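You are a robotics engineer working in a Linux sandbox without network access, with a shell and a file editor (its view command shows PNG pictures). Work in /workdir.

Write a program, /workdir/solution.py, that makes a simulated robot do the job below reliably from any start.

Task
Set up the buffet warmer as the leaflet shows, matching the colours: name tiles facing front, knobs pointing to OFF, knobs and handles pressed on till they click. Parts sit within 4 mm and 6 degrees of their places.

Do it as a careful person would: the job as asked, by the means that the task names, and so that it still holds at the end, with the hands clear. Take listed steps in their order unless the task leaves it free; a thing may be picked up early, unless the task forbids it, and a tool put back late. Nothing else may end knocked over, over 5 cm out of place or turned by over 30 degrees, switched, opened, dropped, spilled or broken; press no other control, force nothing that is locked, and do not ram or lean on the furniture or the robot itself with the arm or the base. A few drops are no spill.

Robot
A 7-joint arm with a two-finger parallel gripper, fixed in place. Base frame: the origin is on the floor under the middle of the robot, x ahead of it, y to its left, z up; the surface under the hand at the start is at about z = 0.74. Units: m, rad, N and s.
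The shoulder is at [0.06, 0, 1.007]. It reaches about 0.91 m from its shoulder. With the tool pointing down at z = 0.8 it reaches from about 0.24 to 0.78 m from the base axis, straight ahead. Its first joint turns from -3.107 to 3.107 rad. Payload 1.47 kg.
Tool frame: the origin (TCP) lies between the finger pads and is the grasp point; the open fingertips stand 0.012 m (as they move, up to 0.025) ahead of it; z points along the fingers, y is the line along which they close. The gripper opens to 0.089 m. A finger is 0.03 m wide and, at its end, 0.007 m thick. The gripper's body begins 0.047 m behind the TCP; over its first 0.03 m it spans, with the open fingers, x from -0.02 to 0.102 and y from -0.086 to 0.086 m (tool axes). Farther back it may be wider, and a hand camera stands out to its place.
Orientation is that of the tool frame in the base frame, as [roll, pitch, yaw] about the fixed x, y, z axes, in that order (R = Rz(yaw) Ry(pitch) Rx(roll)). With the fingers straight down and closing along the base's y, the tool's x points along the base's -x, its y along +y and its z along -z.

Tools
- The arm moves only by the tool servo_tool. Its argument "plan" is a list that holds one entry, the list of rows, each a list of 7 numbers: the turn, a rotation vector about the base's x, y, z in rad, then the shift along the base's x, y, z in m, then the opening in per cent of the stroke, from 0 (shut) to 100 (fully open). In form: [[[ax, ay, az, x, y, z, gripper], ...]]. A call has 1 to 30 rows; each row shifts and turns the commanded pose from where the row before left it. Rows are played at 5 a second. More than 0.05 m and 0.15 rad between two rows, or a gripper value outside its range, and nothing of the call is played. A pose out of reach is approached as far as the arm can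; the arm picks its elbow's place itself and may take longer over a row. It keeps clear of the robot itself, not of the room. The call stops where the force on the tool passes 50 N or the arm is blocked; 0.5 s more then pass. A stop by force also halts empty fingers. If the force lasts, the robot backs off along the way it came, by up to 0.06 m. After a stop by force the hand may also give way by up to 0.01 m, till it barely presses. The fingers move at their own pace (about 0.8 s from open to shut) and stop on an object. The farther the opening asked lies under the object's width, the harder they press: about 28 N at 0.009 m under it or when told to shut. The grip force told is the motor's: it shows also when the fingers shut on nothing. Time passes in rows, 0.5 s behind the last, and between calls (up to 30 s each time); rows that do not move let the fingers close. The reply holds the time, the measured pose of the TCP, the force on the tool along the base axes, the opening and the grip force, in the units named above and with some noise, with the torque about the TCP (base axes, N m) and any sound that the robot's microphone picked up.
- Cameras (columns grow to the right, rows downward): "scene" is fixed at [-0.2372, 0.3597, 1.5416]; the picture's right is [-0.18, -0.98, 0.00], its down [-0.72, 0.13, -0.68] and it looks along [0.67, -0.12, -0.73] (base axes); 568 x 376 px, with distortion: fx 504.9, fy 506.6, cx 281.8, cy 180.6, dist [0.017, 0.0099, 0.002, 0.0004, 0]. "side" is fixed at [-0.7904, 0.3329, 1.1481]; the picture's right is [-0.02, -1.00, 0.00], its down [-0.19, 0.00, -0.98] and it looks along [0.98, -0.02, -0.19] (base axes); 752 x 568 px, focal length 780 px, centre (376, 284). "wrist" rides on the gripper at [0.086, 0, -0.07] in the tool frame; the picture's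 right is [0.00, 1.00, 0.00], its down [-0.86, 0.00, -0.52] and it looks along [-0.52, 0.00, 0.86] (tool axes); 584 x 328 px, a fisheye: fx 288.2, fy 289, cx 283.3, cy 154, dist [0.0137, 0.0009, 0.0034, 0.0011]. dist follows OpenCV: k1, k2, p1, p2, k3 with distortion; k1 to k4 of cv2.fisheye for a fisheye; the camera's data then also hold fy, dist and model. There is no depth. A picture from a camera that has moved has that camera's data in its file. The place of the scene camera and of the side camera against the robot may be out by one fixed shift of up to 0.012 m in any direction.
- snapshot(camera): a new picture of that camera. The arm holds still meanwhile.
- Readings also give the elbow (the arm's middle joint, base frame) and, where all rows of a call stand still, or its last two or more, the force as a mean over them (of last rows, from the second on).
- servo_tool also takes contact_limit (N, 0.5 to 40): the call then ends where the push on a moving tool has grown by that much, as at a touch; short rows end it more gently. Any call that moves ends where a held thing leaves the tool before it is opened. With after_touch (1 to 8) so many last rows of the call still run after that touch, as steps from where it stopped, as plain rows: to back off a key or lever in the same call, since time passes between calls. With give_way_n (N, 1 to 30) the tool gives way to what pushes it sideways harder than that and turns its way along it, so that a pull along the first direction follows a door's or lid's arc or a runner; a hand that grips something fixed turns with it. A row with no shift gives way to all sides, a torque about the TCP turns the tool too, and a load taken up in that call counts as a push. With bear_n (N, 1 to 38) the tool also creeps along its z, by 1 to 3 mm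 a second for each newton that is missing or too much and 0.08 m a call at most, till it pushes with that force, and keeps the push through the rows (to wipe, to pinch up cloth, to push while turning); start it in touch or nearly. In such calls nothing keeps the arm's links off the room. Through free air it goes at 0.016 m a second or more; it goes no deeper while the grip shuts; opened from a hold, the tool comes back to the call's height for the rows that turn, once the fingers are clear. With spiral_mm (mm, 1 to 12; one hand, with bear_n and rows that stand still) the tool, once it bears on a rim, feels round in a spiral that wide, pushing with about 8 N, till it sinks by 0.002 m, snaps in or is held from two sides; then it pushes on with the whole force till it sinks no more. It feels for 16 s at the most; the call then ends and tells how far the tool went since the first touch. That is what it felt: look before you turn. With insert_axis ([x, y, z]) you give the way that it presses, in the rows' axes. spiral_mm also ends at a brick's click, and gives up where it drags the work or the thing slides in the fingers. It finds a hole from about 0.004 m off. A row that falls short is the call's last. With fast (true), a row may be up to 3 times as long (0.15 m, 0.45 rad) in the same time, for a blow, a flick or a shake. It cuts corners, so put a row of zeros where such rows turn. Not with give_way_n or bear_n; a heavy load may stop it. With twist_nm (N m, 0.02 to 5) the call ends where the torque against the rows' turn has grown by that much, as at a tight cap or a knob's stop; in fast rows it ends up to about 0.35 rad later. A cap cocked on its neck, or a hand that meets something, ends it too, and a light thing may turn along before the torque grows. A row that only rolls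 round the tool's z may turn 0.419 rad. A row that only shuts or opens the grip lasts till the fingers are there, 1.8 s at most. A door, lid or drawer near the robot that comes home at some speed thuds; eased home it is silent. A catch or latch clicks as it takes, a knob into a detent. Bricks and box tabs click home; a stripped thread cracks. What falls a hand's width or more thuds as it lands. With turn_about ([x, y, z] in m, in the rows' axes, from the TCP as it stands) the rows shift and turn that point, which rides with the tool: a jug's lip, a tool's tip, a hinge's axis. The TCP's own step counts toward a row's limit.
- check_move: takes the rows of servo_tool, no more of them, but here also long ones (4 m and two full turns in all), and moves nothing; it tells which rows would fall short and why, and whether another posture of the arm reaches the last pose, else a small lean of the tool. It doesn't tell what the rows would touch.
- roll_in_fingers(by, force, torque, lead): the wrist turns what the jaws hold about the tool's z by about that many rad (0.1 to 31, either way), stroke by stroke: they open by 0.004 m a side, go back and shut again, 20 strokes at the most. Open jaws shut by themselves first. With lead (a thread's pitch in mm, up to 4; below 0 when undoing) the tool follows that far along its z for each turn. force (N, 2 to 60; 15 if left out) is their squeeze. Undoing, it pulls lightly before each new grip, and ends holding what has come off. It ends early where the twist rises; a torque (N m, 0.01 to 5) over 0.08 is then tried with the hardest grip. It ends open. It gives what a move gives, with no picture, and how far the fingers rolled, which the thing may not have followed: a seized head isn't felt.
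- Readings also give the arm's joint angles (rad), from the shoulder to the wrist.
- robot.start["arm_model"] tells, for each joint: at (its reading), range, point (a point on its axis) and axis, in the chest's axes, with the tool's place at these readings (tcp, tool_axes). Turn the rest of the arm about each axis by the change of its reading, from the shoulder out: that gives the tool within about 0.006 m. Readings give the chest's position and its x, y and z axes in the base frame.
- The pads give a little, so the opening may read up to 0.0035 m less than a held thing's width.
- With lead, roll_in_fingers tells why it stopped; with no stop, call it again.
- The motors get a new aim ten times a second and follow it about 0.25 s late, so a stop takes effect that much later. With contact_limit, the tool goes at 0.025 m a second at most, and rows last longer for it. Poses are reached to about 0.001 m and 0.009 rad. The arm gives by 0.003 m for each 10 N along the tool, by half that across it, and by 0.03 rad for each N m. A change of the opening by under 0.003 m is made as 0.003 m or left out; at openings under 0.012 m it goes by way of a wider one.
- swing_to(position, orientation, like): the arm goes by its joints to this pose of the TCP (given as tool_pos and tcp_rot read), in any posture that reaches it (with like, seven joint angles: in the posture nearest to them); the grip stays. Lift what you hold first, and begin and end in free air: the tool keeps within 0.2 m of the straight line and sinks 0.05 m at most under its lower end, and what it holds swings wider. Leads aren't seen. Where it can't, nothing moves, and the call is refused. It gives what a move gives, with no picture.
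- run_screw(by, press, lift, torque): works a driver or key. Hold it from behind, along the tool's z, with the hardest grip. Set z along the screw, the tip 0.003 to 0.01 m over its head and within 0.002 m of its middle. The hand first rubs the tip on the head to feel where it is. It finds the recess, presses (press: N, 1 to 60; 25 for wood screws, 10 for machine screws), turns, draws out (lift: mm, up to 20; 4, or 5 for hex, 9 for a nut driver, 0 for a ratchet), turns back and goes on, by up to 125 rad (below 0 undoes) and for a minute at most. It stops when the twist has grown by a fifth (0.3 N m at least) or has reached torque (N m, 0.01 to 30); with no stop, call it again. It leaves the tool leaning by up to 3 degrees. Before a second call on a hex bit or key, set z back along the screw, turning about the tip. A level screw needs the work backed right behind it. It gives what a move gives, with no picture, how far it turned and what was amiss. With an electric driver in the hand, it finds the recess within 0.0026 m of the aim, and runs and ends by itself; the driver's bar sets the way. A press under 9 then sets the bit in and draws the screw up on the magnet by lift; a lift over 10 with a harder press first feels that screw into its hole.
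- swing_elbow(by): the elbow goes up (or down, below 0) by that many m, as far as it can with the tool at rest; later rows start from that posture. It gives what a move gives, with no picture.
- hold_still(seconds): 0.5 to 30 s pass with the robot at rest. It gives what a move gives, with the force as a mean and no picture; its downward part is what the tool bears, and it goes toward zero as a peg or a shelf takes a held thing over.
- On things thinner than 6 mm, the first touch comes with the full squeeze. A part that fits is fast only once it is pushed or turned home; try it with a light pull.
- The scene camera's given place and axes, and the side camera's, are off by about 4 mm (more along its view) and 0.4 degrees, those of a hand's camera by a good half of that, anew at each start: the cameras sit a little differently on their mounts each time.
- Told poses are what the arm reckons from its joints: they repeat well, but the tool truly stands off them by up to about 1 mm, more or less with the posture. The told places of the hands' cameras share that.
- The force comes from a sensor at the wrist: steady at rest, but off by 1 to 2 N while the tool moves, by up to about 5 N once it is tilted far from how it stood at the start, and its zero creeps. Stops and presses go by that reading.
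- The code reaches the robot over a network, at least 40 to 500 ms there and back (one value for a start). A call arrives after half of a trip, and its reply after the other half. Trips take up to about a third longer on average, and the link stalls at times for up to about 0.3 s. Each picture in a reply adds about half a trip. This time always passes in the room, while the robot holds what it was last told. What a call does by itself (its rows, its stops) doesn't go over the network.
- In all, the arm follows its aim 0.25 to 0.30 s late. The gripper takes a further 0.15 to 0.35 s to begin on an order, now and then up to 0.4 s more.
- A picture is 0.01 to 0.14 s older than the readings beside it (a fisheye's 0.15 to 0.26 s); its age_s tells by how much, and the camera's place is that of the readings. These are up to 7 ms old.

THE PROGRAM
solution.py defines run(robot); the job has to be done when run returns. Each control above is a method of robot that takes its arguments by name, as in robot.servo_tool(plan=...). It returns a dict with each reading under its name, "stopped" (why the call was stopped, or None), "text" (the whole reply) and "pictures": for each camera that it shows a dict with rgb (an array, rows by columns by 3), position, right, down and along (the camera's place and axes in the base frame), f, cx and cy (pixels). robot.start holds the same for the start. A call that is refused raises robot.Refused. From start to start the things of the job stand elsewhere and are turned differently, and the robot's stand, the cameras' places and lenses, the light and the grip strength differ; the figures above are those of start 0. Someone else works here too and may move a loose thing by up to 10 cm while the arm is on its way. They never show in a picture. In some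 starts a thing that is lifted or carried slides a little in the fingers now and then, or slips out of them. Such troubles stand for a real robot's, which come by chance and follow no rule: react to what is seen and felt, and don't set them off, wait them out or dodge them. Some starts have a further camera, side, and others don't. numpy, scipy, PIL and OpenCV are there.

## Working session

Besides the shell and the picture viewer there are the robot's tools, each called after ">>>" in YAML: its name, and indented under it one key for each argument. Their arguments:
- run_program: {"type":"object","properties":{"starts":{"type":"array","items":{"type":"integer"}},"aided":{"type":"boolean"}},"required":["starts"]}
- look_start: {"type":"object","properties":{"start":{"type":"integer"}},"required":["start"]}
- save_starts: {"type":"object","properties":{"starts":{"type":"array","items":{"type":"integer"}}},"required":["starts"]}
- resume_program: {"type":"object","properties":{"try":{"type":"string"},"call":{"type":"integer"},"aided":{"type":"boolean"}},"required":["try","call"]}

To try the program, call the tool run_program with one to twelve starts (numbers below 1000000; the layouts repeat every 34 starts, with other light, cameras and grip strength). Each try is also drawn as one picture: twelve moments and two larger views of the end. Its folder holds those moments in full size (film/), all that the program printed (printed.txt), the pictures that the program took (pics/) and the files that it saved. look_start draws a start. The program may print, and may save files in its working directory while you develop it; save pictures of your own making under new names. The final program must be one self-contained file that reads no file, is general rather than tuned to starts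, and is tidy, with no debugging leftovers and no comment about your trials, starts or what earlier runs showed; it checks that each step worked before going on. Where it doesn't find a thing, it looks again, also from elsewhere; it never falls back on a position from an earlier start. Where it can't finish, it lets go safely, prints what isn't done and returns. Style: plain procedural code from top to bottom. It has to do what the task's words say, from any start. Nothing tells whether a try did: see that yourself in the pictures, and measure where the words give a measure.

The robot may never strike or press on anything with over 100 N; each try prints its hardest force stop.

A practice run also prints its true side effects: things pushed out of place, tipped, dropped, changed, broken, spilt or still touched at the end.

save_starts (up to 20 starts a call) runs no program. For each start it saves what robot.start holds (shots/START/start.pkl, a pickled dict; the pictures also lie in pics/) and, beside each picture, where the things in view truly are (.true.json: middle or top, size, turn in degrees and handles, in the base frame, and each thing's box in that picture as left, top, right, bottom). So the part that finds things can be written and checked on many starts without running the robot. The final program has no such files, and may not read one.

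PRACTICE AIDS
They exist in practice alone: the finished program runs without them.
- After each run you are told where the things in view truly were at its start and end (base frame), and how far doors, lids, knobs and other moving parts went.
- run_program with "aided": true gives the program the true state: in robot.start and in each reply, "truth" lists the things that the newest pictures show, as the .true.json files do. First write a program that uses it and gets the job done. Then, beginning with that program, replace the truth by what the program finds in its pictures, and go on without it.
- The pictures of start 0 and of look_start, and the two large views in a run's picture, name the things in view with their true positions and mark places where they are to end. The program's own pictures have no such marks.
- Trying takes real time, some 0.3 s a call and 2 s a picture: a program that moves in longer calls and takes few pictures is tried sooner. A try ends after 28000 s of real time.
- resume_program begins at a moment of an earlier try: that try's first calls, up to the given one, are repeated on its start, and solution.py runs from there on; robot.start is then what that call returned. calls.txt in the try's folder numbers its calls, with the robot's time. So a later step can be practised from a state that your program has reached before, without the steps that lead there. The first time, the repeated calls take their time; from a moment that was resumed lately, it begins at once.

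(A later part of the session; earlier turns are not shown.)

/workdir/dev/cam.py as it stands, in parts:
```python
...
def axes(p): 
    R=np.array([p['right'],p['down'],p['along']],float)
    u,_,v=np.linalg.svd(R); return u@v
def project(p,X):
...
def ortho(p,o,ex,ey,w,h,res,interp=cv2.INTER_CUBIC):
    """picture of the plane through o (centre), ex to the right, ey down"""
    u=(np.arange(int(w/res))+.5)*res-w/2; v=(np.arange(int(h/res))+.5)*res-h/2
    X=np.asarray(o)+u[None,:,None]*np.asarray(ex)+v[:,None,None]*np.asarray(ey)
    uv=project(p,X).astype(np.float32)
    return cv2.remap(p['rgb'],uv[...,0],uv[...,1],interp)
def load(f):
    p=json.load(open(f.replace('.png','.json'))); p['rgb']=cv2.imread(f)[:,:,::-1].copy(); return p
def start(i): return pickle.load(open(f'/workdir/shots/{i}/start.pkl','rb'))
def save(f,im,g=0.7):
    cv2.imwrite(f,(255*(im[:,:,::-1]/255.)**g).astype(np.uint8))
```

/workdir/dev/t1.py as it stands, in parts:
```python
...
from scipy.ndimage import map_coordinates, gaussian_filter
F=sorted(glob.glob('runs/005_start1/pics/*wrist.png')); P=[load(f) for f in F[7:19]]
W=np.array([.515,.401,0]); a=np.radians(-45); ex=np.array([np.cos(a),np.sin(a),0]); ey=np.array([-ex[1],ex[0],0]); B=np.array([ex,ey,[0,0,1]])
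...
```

View /workdir/view/a.png

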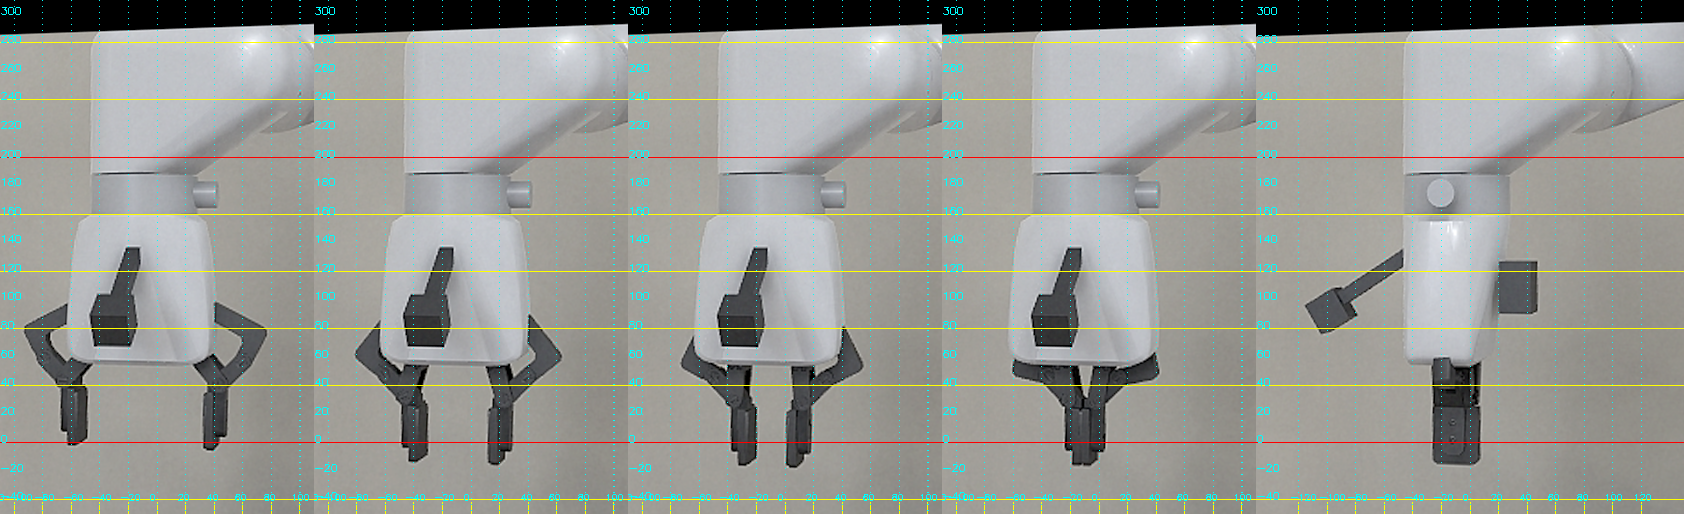

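View /workdir/view/b.png

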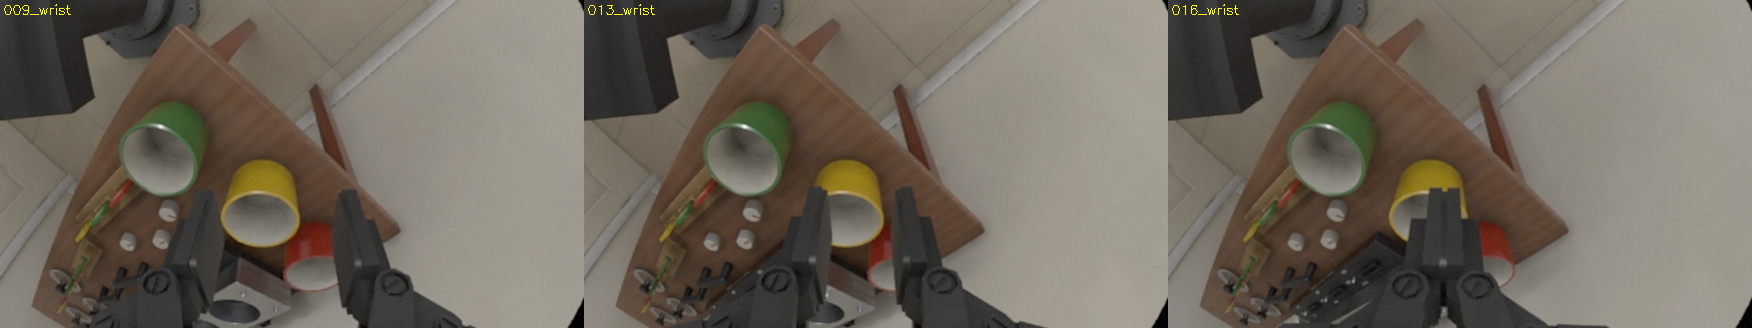

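```bash
cd /workdir
cat > dev/fit.py <<'E'
import sys,glob; sys.path.insert(0,'/workdir/dev')
from cam import *
from scipy.optimize import least_squares
from scipy.spatial.transform import Rotation as Rot
def corr(p,he):
    q=dict(p); A=axes(p); q['position']=np.array(p['position'])+he[:3]@A
    A=Rot.from_rotvec(he[3:]).as_matrix()@A; q['right'],q['down'],q['along']=A; return q
def circle(c,r,n=48,a0=0,a1=2*np.pi):
    a=a0+(np.arange(n)+.5)/n*(a1-a0); return np.asarray(c)+r*np.stack([np.cos(a),np.sin(a),0*a],1),np.stack([-np.sin(a),np.cos(a),0*a],1)
def line(a,b,n=12):
    a=np.asarray(a,float); b=np.asarray(b,float); t=(np.arange(n)+.5)/n; return a+t[:,None]*(b-a),np.tile((b-a)/np.linalg.norm(b-a),(n,1))
def join(L): return np.vstack([l[0] for l in L]),np.vstack([l[1] for l in L])
def rz(a): return Rot.from_rotvec([0,0,a]).as_matrix()
def search(p,X,T,reach,sign=0):
    uv=project(p,X); t=project(p,X+1e-4*T)-uv; t/=np.linalg.norm(t,axis=1,keepdims=True)+1e-12; n=np.stack([-t[:,1],t[:,0]],1)
    s=np.arange(-reach-1.5,reach+1.6,.5); im=p.setdefault('fl',cv2.GaussianBlur(p['rgb'].astype(np.float32),(0,0),.6))
    pr=0
    for k in (-1.5,0,1.5):
        g=(uv[:,None]+s[None,:,None]*n[:,None]+k*t[:,None]).astype(np.float32); pr=pr+cv2.remap(im,g[...,0],g[...,1],cv2.INTER_LINEAR)/3
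    d=(pr[:,4:]-pr[:,:-4]+pr[:,3:-1]-pr[:,1:-3])/3; s=s[2:-2]
    g=np.linalg.norm(d,axis=2)/1.73 if sign==0 else sign*d.mean(2)
    k=np.argmax(g[:,1:-1]*np.exp(-.5*(s[1:-1]/reach)**2),1)+1; i=np.arange(len(X))
    a,b,c=g[i,k-1],g[i,k],g[i,k+1]; off=s[k]+.25*(a-c)/np.minimum(a-2*b+c,-1e-6)
    h,w=im.shape[:2]; u,v=uv.T
    fing=(v>195)&(((u>40)&(u<192))|((u>380)&(u<530)))
    ok=(b>=a)&(b>=c)&(b>2)&(u>reach)&(u<w-reach-14)&(v>reach)&(v<h-reach)&~fing
    return uv+off[:,None]*n,n,ok
def fit(model,x,P,reaches,he=None,free_he=False,sign=0,prior=None):
    x=np.array(x,float); nx=len(x); he=np.zeros(6) if he is None else he
    z=np.r_[x,he] if free_he else x
    for reach in reaches:
        X,T=model(z[:nx]); h=z[nx:] if free_he else he
        obs=[search(corr(p,h),X,T,reach,sign) for p in P]
        def res(z):
            X,_=model(z[:nx]); h=z[nx:] if free_he else he
            r=[((project(corr(p,h),X[ok])-uv[ok])*n[ok]).sum(1) for p,(uv,n,ok) in zip(P,obs)]
            if free_he: r.append(h/[.01,.01,.01,.02,.02,.02])
            r.append((z[:nx]-x)/.05)
            return np.concatenate(r)
        s=least_squares(res,z,loss='cauchy',f_scale=max(.3,reach/6),x_scale=.001); z=s.x
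    r=res(z); J=s.jac; sd=np.sqrt(np.diag(np.linalg.inv(J.T@J)))*.3
    return z,np.median(abs(r)),sd
def draw(P,X,he,f,cols=3,sc=1,crop=None):
    ims=[]
    for p in P:
        uv=project(corr(p,he),X); im=p['rgb']; o=np.zeros(2)
        if crop:
            o=np.clip(np.round(uv.mean(0)-np.array(crop)/2),0,[584-crop[0],328-crop[1]]).astype(int); im=im[o[1]:o[1]+crop[1],o[0]:o[0]+crop[0]]
        im=cv2.resize((255*(im/255.)**.65).astype(np.uint8),None,fx=sc,fy=sc,interpolation=cv2.INTER_CUBIC)
        for u,v in (uv-o+.5)*sc-.5:
            if abs(u)<1e4 and abs(v)<1e4: cv2.circle(im,(int(round(u)),int(round(v))),1 if sc>2 else 0,(0,255,255),-1)
        ims.append(im)
    ims+=[ims[0]*0]*(-len(ims)%cols)
    save(f,np.vstack([np.hstack(ims[i:i+cols]) for i in range(0,len(ims),cols)]),1)
np.set_printoptions(precision=2,suppress=True,linewidth=160)
E
cat > dev/t3.py <<'E'
from fit import *
def wells(x):
    X,T=join([circle([k*x[4],0,x[3]],x[5]) for k in (-1,0,1)]); R=rz(x[2]); return X@R.T+[x[0],x[1],0],T@R.T
for run,sl,c in (('005_start1',slice(7,19),(.515,.401)),('006_start19',slice(1,6),(.569,.392))):
    P=[load(f) for f in sorted(glob.glob(f'runs/{run}/pics/*wrist.png'))[sl]]
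    z,m,sd=fit(wells,[c[0]+.016,c[1]+.016,-np.pi/4,.815,.125,.049],P,[10,6,4,2,2],free_he=True,sign=1)
    print(z*1000,m,'\n',sd*1000,np.degrees(z[2]))
    np.save(f'dev/cal_{run}.npy',z)
    for p in P:
        y,m,sd=fit(lambda x:wells(np.r_[x,z[4:6]]),z[:4],[p],[2,2],he=z[6:],sign=1); print('  ',(y-z[:4])*1000,round(m,2))
E
python3 dev/t3.py
```

```text
[ 531.47  415.93 -777.45  815.71  125.01   49.17    0.72    1.69   -0.42   -4.36    2.49    3.26] 0.15759182998032134 
 [1.92 1.96 0.18 0.09 0.02 0.01 2.75 0.18 0.09 0.41 0.17 0.14] -44.54464410242719
   [0.21 0.02 0.04 0.12] 0.09
   [ 0.1  -0.15  0.61  0.05] 0.08
   [-0.62  0.03 -0.04  0.08] 0.08
   [-0.04  0.09  1.65  0.2 ] 0.07
   [0.03 0.2  0.34 0.22] 0.09
   [-0.08  0.04 -0.07  0.06] 0.09
   [0.1  0.42 1.09 0.41] 0.09
   [ 0.26 -0.28  0.22 -0.03] 0.09
   [-0.16  0.01 -0.23 -0.16] 0.08
   [ 0.36 -0.32 -1.11  0.25] 0.07
   [-0.07 -0.1   0.34 -0.45] 0.09
   [-0.08  0.18  0.16 -0.1 ] 0.1
[ 595.87  419.77 -788.7   777.92  144.94   57.12    0.26    2.     -1.05    0.76   -1.09    0.28] 0.11528390665689446 
 [ 5.16  5.15  3.34 17.02  8.72  3.44  0.32  0.28  3.32  0.8   0.96  3.22] -45.18922108042864
   [-0.15  0.08  0.55  0.16] 0.09
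   [-0.01  0.17 -1.09  0.06] 0.07
   [ 0.06 -0.12  0.54 -0.09] 0.05
   [ 0.13 -0.59 -0.91  0.26] 0.08
   [-0.05  0.1  -0.11  0.09] 0.07
```

```bash
cd /workdir; cat > dev/t4.py <<'E'
from fit import *
P=[load(f) for f in sorted(glob.glob(f'runs/005_start1/pics/*wrist.png'))[7:19]]
z=np.load('dev/cal_005_start1.npy'); he=z[6:]; R=rz(z[2]); O=np.r_[z[:2],0]
def Wf(L): X,T=join(L); return X@R.T+O,T@R.T
def rect(x0,x1,y0,y1,z,n=6,m=0): return [line([x0+m,y0,z],[x1-m,y0,z],n*2),line([x1,y0+m,z],[x1,y1-m,z],n),line([x1-m,y1,z],[x0+m,y1,z],n*2),line([x0,y1-m,z],[x0,y0+m,z],n)]
def rep(n,m,x,**k):
    y,md,sd=fit(m,x,P,k.pop('re',[4,3,2,2]),he=he,**k); print(n,y*1000,round(md,2),sd*1000); return y
top=rep('top',lambda x:Wf(rect(*x,n=10,m=.008)),[-.215,.215,-.062,.062,.815],sign=-1)
pan=rep('panel',lambda x:Wf([line([x[0]+.01,x[2],x[3]],[x[1]-.01,x[2],x[3]],30),line([x[1],x[2]+.005,x[3]],[x[1],-.07,x[3]],10),line([x[0],-.07,x[3]],[x[0],x[2]+.005,x[3]],10)]),[-.205,.205,-.127,.772])
ims=[]
for i,zz,c,w,h in [(1,.783,(-.12,-.095),.13,.07),(5,.783,(0,-.095),.13,.07),(9,.783,(.125,-.095),.13,.07),(9,.772,(.125,-.095),.13,.07),(6,.812,(0,.075),.13,.07),(10,.812,(.125,.075),.13,.07),(2,.826,(-.18,.036),.13,.07),(10,.826,(.18,-.036),.13,.07)]:
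    res=.0003; im=ortho(corr(P[i],he),O+R@[*c,zz],R[:,0],-R[:,1],w,h,res); im=(255*(im/255.)**.5).astype(np.uint8)
    H,Wd=im.shape[:2]
    for x in np.arange(-240,240,10):
        u=int(Wd/2+(x/1000-c[0])/res)
        if 0<=u<Wd: im[::8,u]=(0,255,255); cv2.putText(im,str(x),(u-10,H-3),0,.3,(255,255,0))
    for y in np.arange(-140,140,10):
        v=int(H/2-(y/1000-c[1])/res)
        if 0<=v<H: im[v,::8]=(0,255,255); cv2.putText(im,str(y),(0,v+3),0,.3,(255,255,0))
    ims.append(im)
save('view/a.png',np.vstack([np.hstack(ims[:4]),np.hstack(ims[4:])]),1)
E
python3 dev/t4.py
```

```text
top [-215.23  215.1   -62.11   62.3   815.8 ] 0.16 [0.07 0.06 0.03 0.07 0.07]
panel [-215.46  214.91 -126.58  771.7 ] 0.24 [0.12 0.09 0.05 0.11]
```

View /workdir/view/a.png

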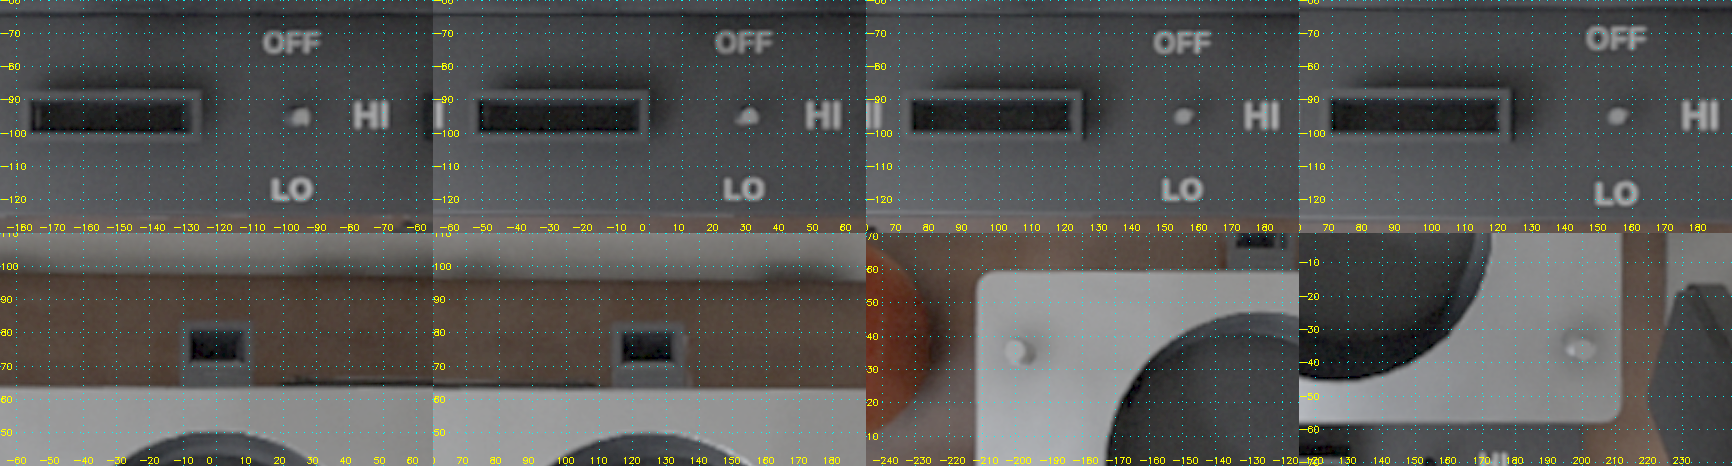

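```bash
cd /workdir; cat > dev/t5.py <<'E'
exec(open('dev/t4.py').read().split("top=rep")[0])
ALL=P
def near(c,ang):
    c=O+R@np.array(c); return [p for p in ALL if np.degrees(np.arccos(ray(p,project(p,c))@[0,0,-1]))<ang and 10<project(p,c)[1]<300]
for k in (-1,0,1):
    P=near([k*.125-.026,-.095,.78],40)
    s=rep(f'slot{len(P)}',lambda x:Wf(rect(x[0]-x[2]/2,x[0]+x[2]/2,x[1]-x[3]/2,x[1]+x[3]/2,x[4],n=4,m=.001)),[k*.125-.026,-.095,.048,.01,.783],sign=1,re=[2,2,2])
    P=near([k*.125,.075,.81],45)
    s=rep(f'hold{len(P)}',lambda x:Wf(rect(x[0]-x[2]/2,x[0]+x[2]/2,x[1]-x[3]/2,x[1]+x[3]/2,x[4],n=4,m=.001)),[k*.125,.0755,.015,.0095,.812],sign=1,re=[2,2,2])
# parts
F=sorted(glob.glob(f'runs/006_start19/pics/*wrist.png')); Q={int(f[-13:-10]):load(f) for f in F}
def wells(x):
    X,T=join([circle([k*.125,0,.816],x[3]) for k in (-1,0,1)]); R=rz(x[2]); return X@R.T+[x[0],x[1],0],T@R.T
z,m,sd=fit(wells,[.569+.016,.392+.016,-np.pi/4,.049],[load(f) for f in F[1:6]],[10,6,4,2,2],free_he=True,sign=1); print(z*1000,m); he=z[4:]; np.save('dev/he19.npy',he)
def on(ids):
    global P; P=[Q[i] for i in ids]
on([89,94,49,59,29]); k=rep('knob',lambda x:circle([x[0],x[1],x[2]],x[3]),[.321,.405,.76,.0145])
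on([109,114]); k=rep('crock out',lambda x:circle([x[0],x[1],x[2]],x[3]),[.264,.566,.816,.048],re=[3,2,2]); k=rep('crock in',lambda x:circle([x[0],x[1],x[2]],x[3]),[.264,.566,.816,.0435],re=[2,2,2])
on([99,104,69,74,29]); k=rep('lid rim',lambda x:circle([x[0],x[1],x[2]],x[3]),[.63,.022,.75,.049],sign=-1); k=rep('lid knob',lambda x:circle([x[0],x[1],x[2]],x[3]),[.63,.022,.787,.014],re=[3,2,2])
def crop(i,c,w,h,sc):
    u,v=project(corr(Q[i],he),c).astype(int); im=np.pad(Q[i]['rgb'],((200,200),(200,200),(0,0)))[v+200-h//2:v+200+h//2,u+200-w//2:u+200+w//2]
    return cv2.resize(im,None,fx=sc,fy=sc,interpolation=cv2.INTER_CUBIC)
def vortho(i,c,ex,ey,w=.13,h=.1,res=.0003):
    im=ortho(corr(Q[i],he),c,ex,ey,w,h,res); im=(255*(im/255.)**.55).astype(np.uint8); H,Wd=im.shape[:2]
    for x in range(-60,61,10):
        u=int(Wd/2+x/1000/res); im[::8,u]=(0,255,255); cv2.putText(im,str(x),(u-10,H-3),0,.3,(255,255,0))
    for y in range(-40,41,10):
        v=int(H/2-y/1000/res); im[v,::8]=(0,255,255); cv2.putText(im,str(y),(0,v+3),0,.3,(255,255,0))
    return im
a=np.radians(-52); e=np.array([np.cos(a),np.sin(a),0]); f=np.cross([0,0,1],e); U=np.array([0,0,1.])
c=hit(corr(Q[29],he),[370,140],.749); print(c)
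c1=tri([corr(Q[i],he) for i in (29,34,44)],[[230,122],[836-584,190],[225,466-328]]); print('bar top',c1)
a=np.radians(-40); e2=np.array([np.cos(a),np.sin(a),0]); f2=np.cross(U,e2)
d=np.array([.63,.022,0])-Q[104]['position']; d[2]=0; d/=np.linalg.norm(d)
ims=[vortho(79,[.491,.121,.84],e,-U),vortho(79,[.491,.121,.78],e,-U),vortho(69,[.491,.121,.856],e,-f),vortho(104,[.63,.022,.77],np.cross(d,U),-U),
     vortho(39,c,e2,-f2),vortho(44,c,e2,-f2),vortho(29,c1,e2,-f2),vortho(34,c1,e2,-f2)]
save('view/a.png',np.vstack([np.hstack(ims[:4]),np.hstack(ims[4:])]),1)
E
python3 dev/t5.py 2>&1 | sed 's/^/ /' ; head -3 dev/t4.py
```

```text
 slot8 [-151.94  -94.98   48.      9.58  785.8 ] 0.16 [0.09 0.04 0.14 0.08 0.16]
 hold4 [-124.99   73.86   16.      9.49  816.63] 0.1 [0.07 0.1  0.12 0.12 0.16]
 slot10 [-27.22 -94.91  47.68   9.69 785.09] 0.15 [0.08 0.05 0.16 0.1  0.15]
 hold6 [  0.07  74.2   15.99   9.67 815.85] 0.2 [0.08 0.09 0.15 0.12 0.17]
 slot8 [ 97.92 -94.88  47.44   9.69 785.32] 0.15 [0.07 0.04 0.12 0.07 0.15]
 hold4 [125.14  74.35  16.09   9.76 815.74] 0.16 [0.07 0.11 0.14 0.15 0.18]
 [ 584.16  408.12 -788.15   49.27    0.27    1.85    1.66    0.07   -0.99    0.87] 0.11470758003845177
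 knob [320.36 404.72 760.02  14.46] 0.2 [0.04 0.04 0.08 0.03]
 crock out [263.26 564.13 816.86  47.86] 0.05 [0.04 0.04 0.16 0.05]
 crock in [263.81 565.51 816.    43.65] 0.07 [0.1  0.11 0.13 0.06]
 lid rim [629.92  22.69 752.76  49.54] 0.2 [0.06 0.05 0.12 0.04]
 lid knob [629.77  22.6  787.12  14.49] 0.17 [0.05 0.04 0.09 0.03]
 [0.56 0.17 0.75]
 bar top [0.49 0.26 0.78]
from fit import *
P=[load(f) for f in sorted(glob.glob(f'runs/005_start1/pics/*wrist.png'))[7:19]]
z=np.load('dev/cal_005_start1.npy'); he=z[6:]; R=rz(z[2]); O=np.r_[z[:2],0]
```

View /workdir/view/a.png

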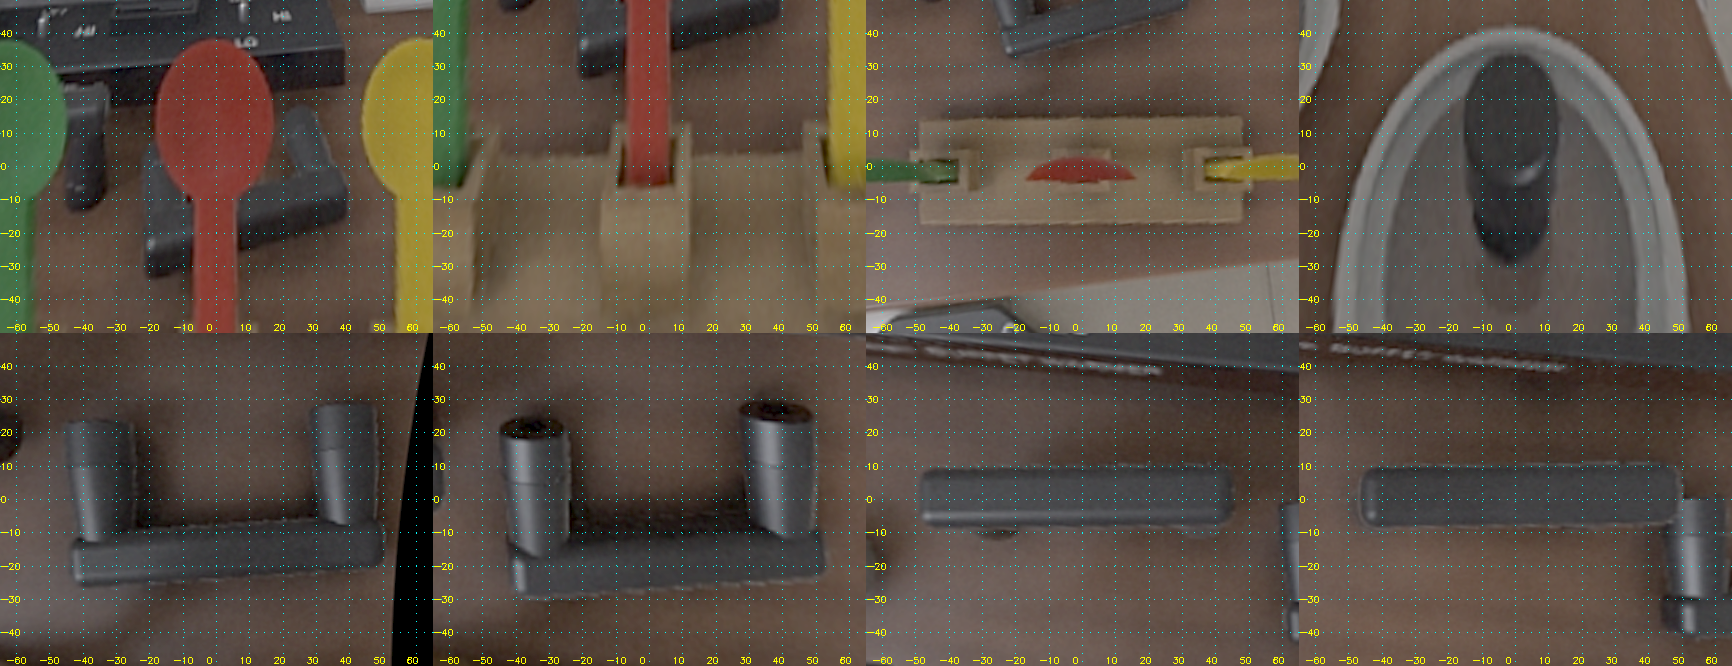

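```bash
cd /workdir
cat > dev/t6.py <<'E'
from fit import *
he=np.load('dev/he19.npy'); p=corr(load('runs/006_start19/pics/109_wrist.png'),he)
v=np.array([.7071,.7071,0]); u=np.array([.7071,-.7071,0]); W=np.array([.584,.408,0])
for uv,z in (([30,96],0),([150,89],0),([30,84],.1),([150,76],.1)): X=hit(p,uv,z); print(z,(X-W)@u,(X-W)@v)
p=corr(load('runs/006_start19/pics/114_wrist.png'),he)
for uv,z in (([445,126],.74),([560,210],.74)): X=hit(p,uv,z); print('table back',(X-W)@u,(X-W)@v)
p=corr(load('runs/006_start19/pics/064_wrist.png'),he)
for uv,z in (([50,225],.74),([300,247],.74)): X=hit(p,uv,z); print('table front',(X-W)@u,(X-W)@v)
ims=[cv2.resize(start(i)['pictures']['wrist']['rgb'],None,fx=.45,fy=.45,interpolation=cv2.INTER_AREA) for i in range(34)]; ims+=[ims[0]*0]*2
save('view/a.png',np.vstack([np.hstack(ims[6*r:6*r+6]) for r in range(6)]),1)
E
python3 dev/t6.py
```

```text
0 -1.5112417129183862 0.15020679978645793
0 -0.8313572915076182 0.12287990356891923
0.1 -1.4000445112380282 0.17506172416464427
0.1 -0.7843365922394617 0.14345670168407593
table back -0.41332369769848576 0.07269640399628594
table back -0.28808219164976817 0.1866779235556031
table front -0.40784652658017634 -0.32631591358405126
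table front -0.07827032857812655 -0.32931092926979283
```

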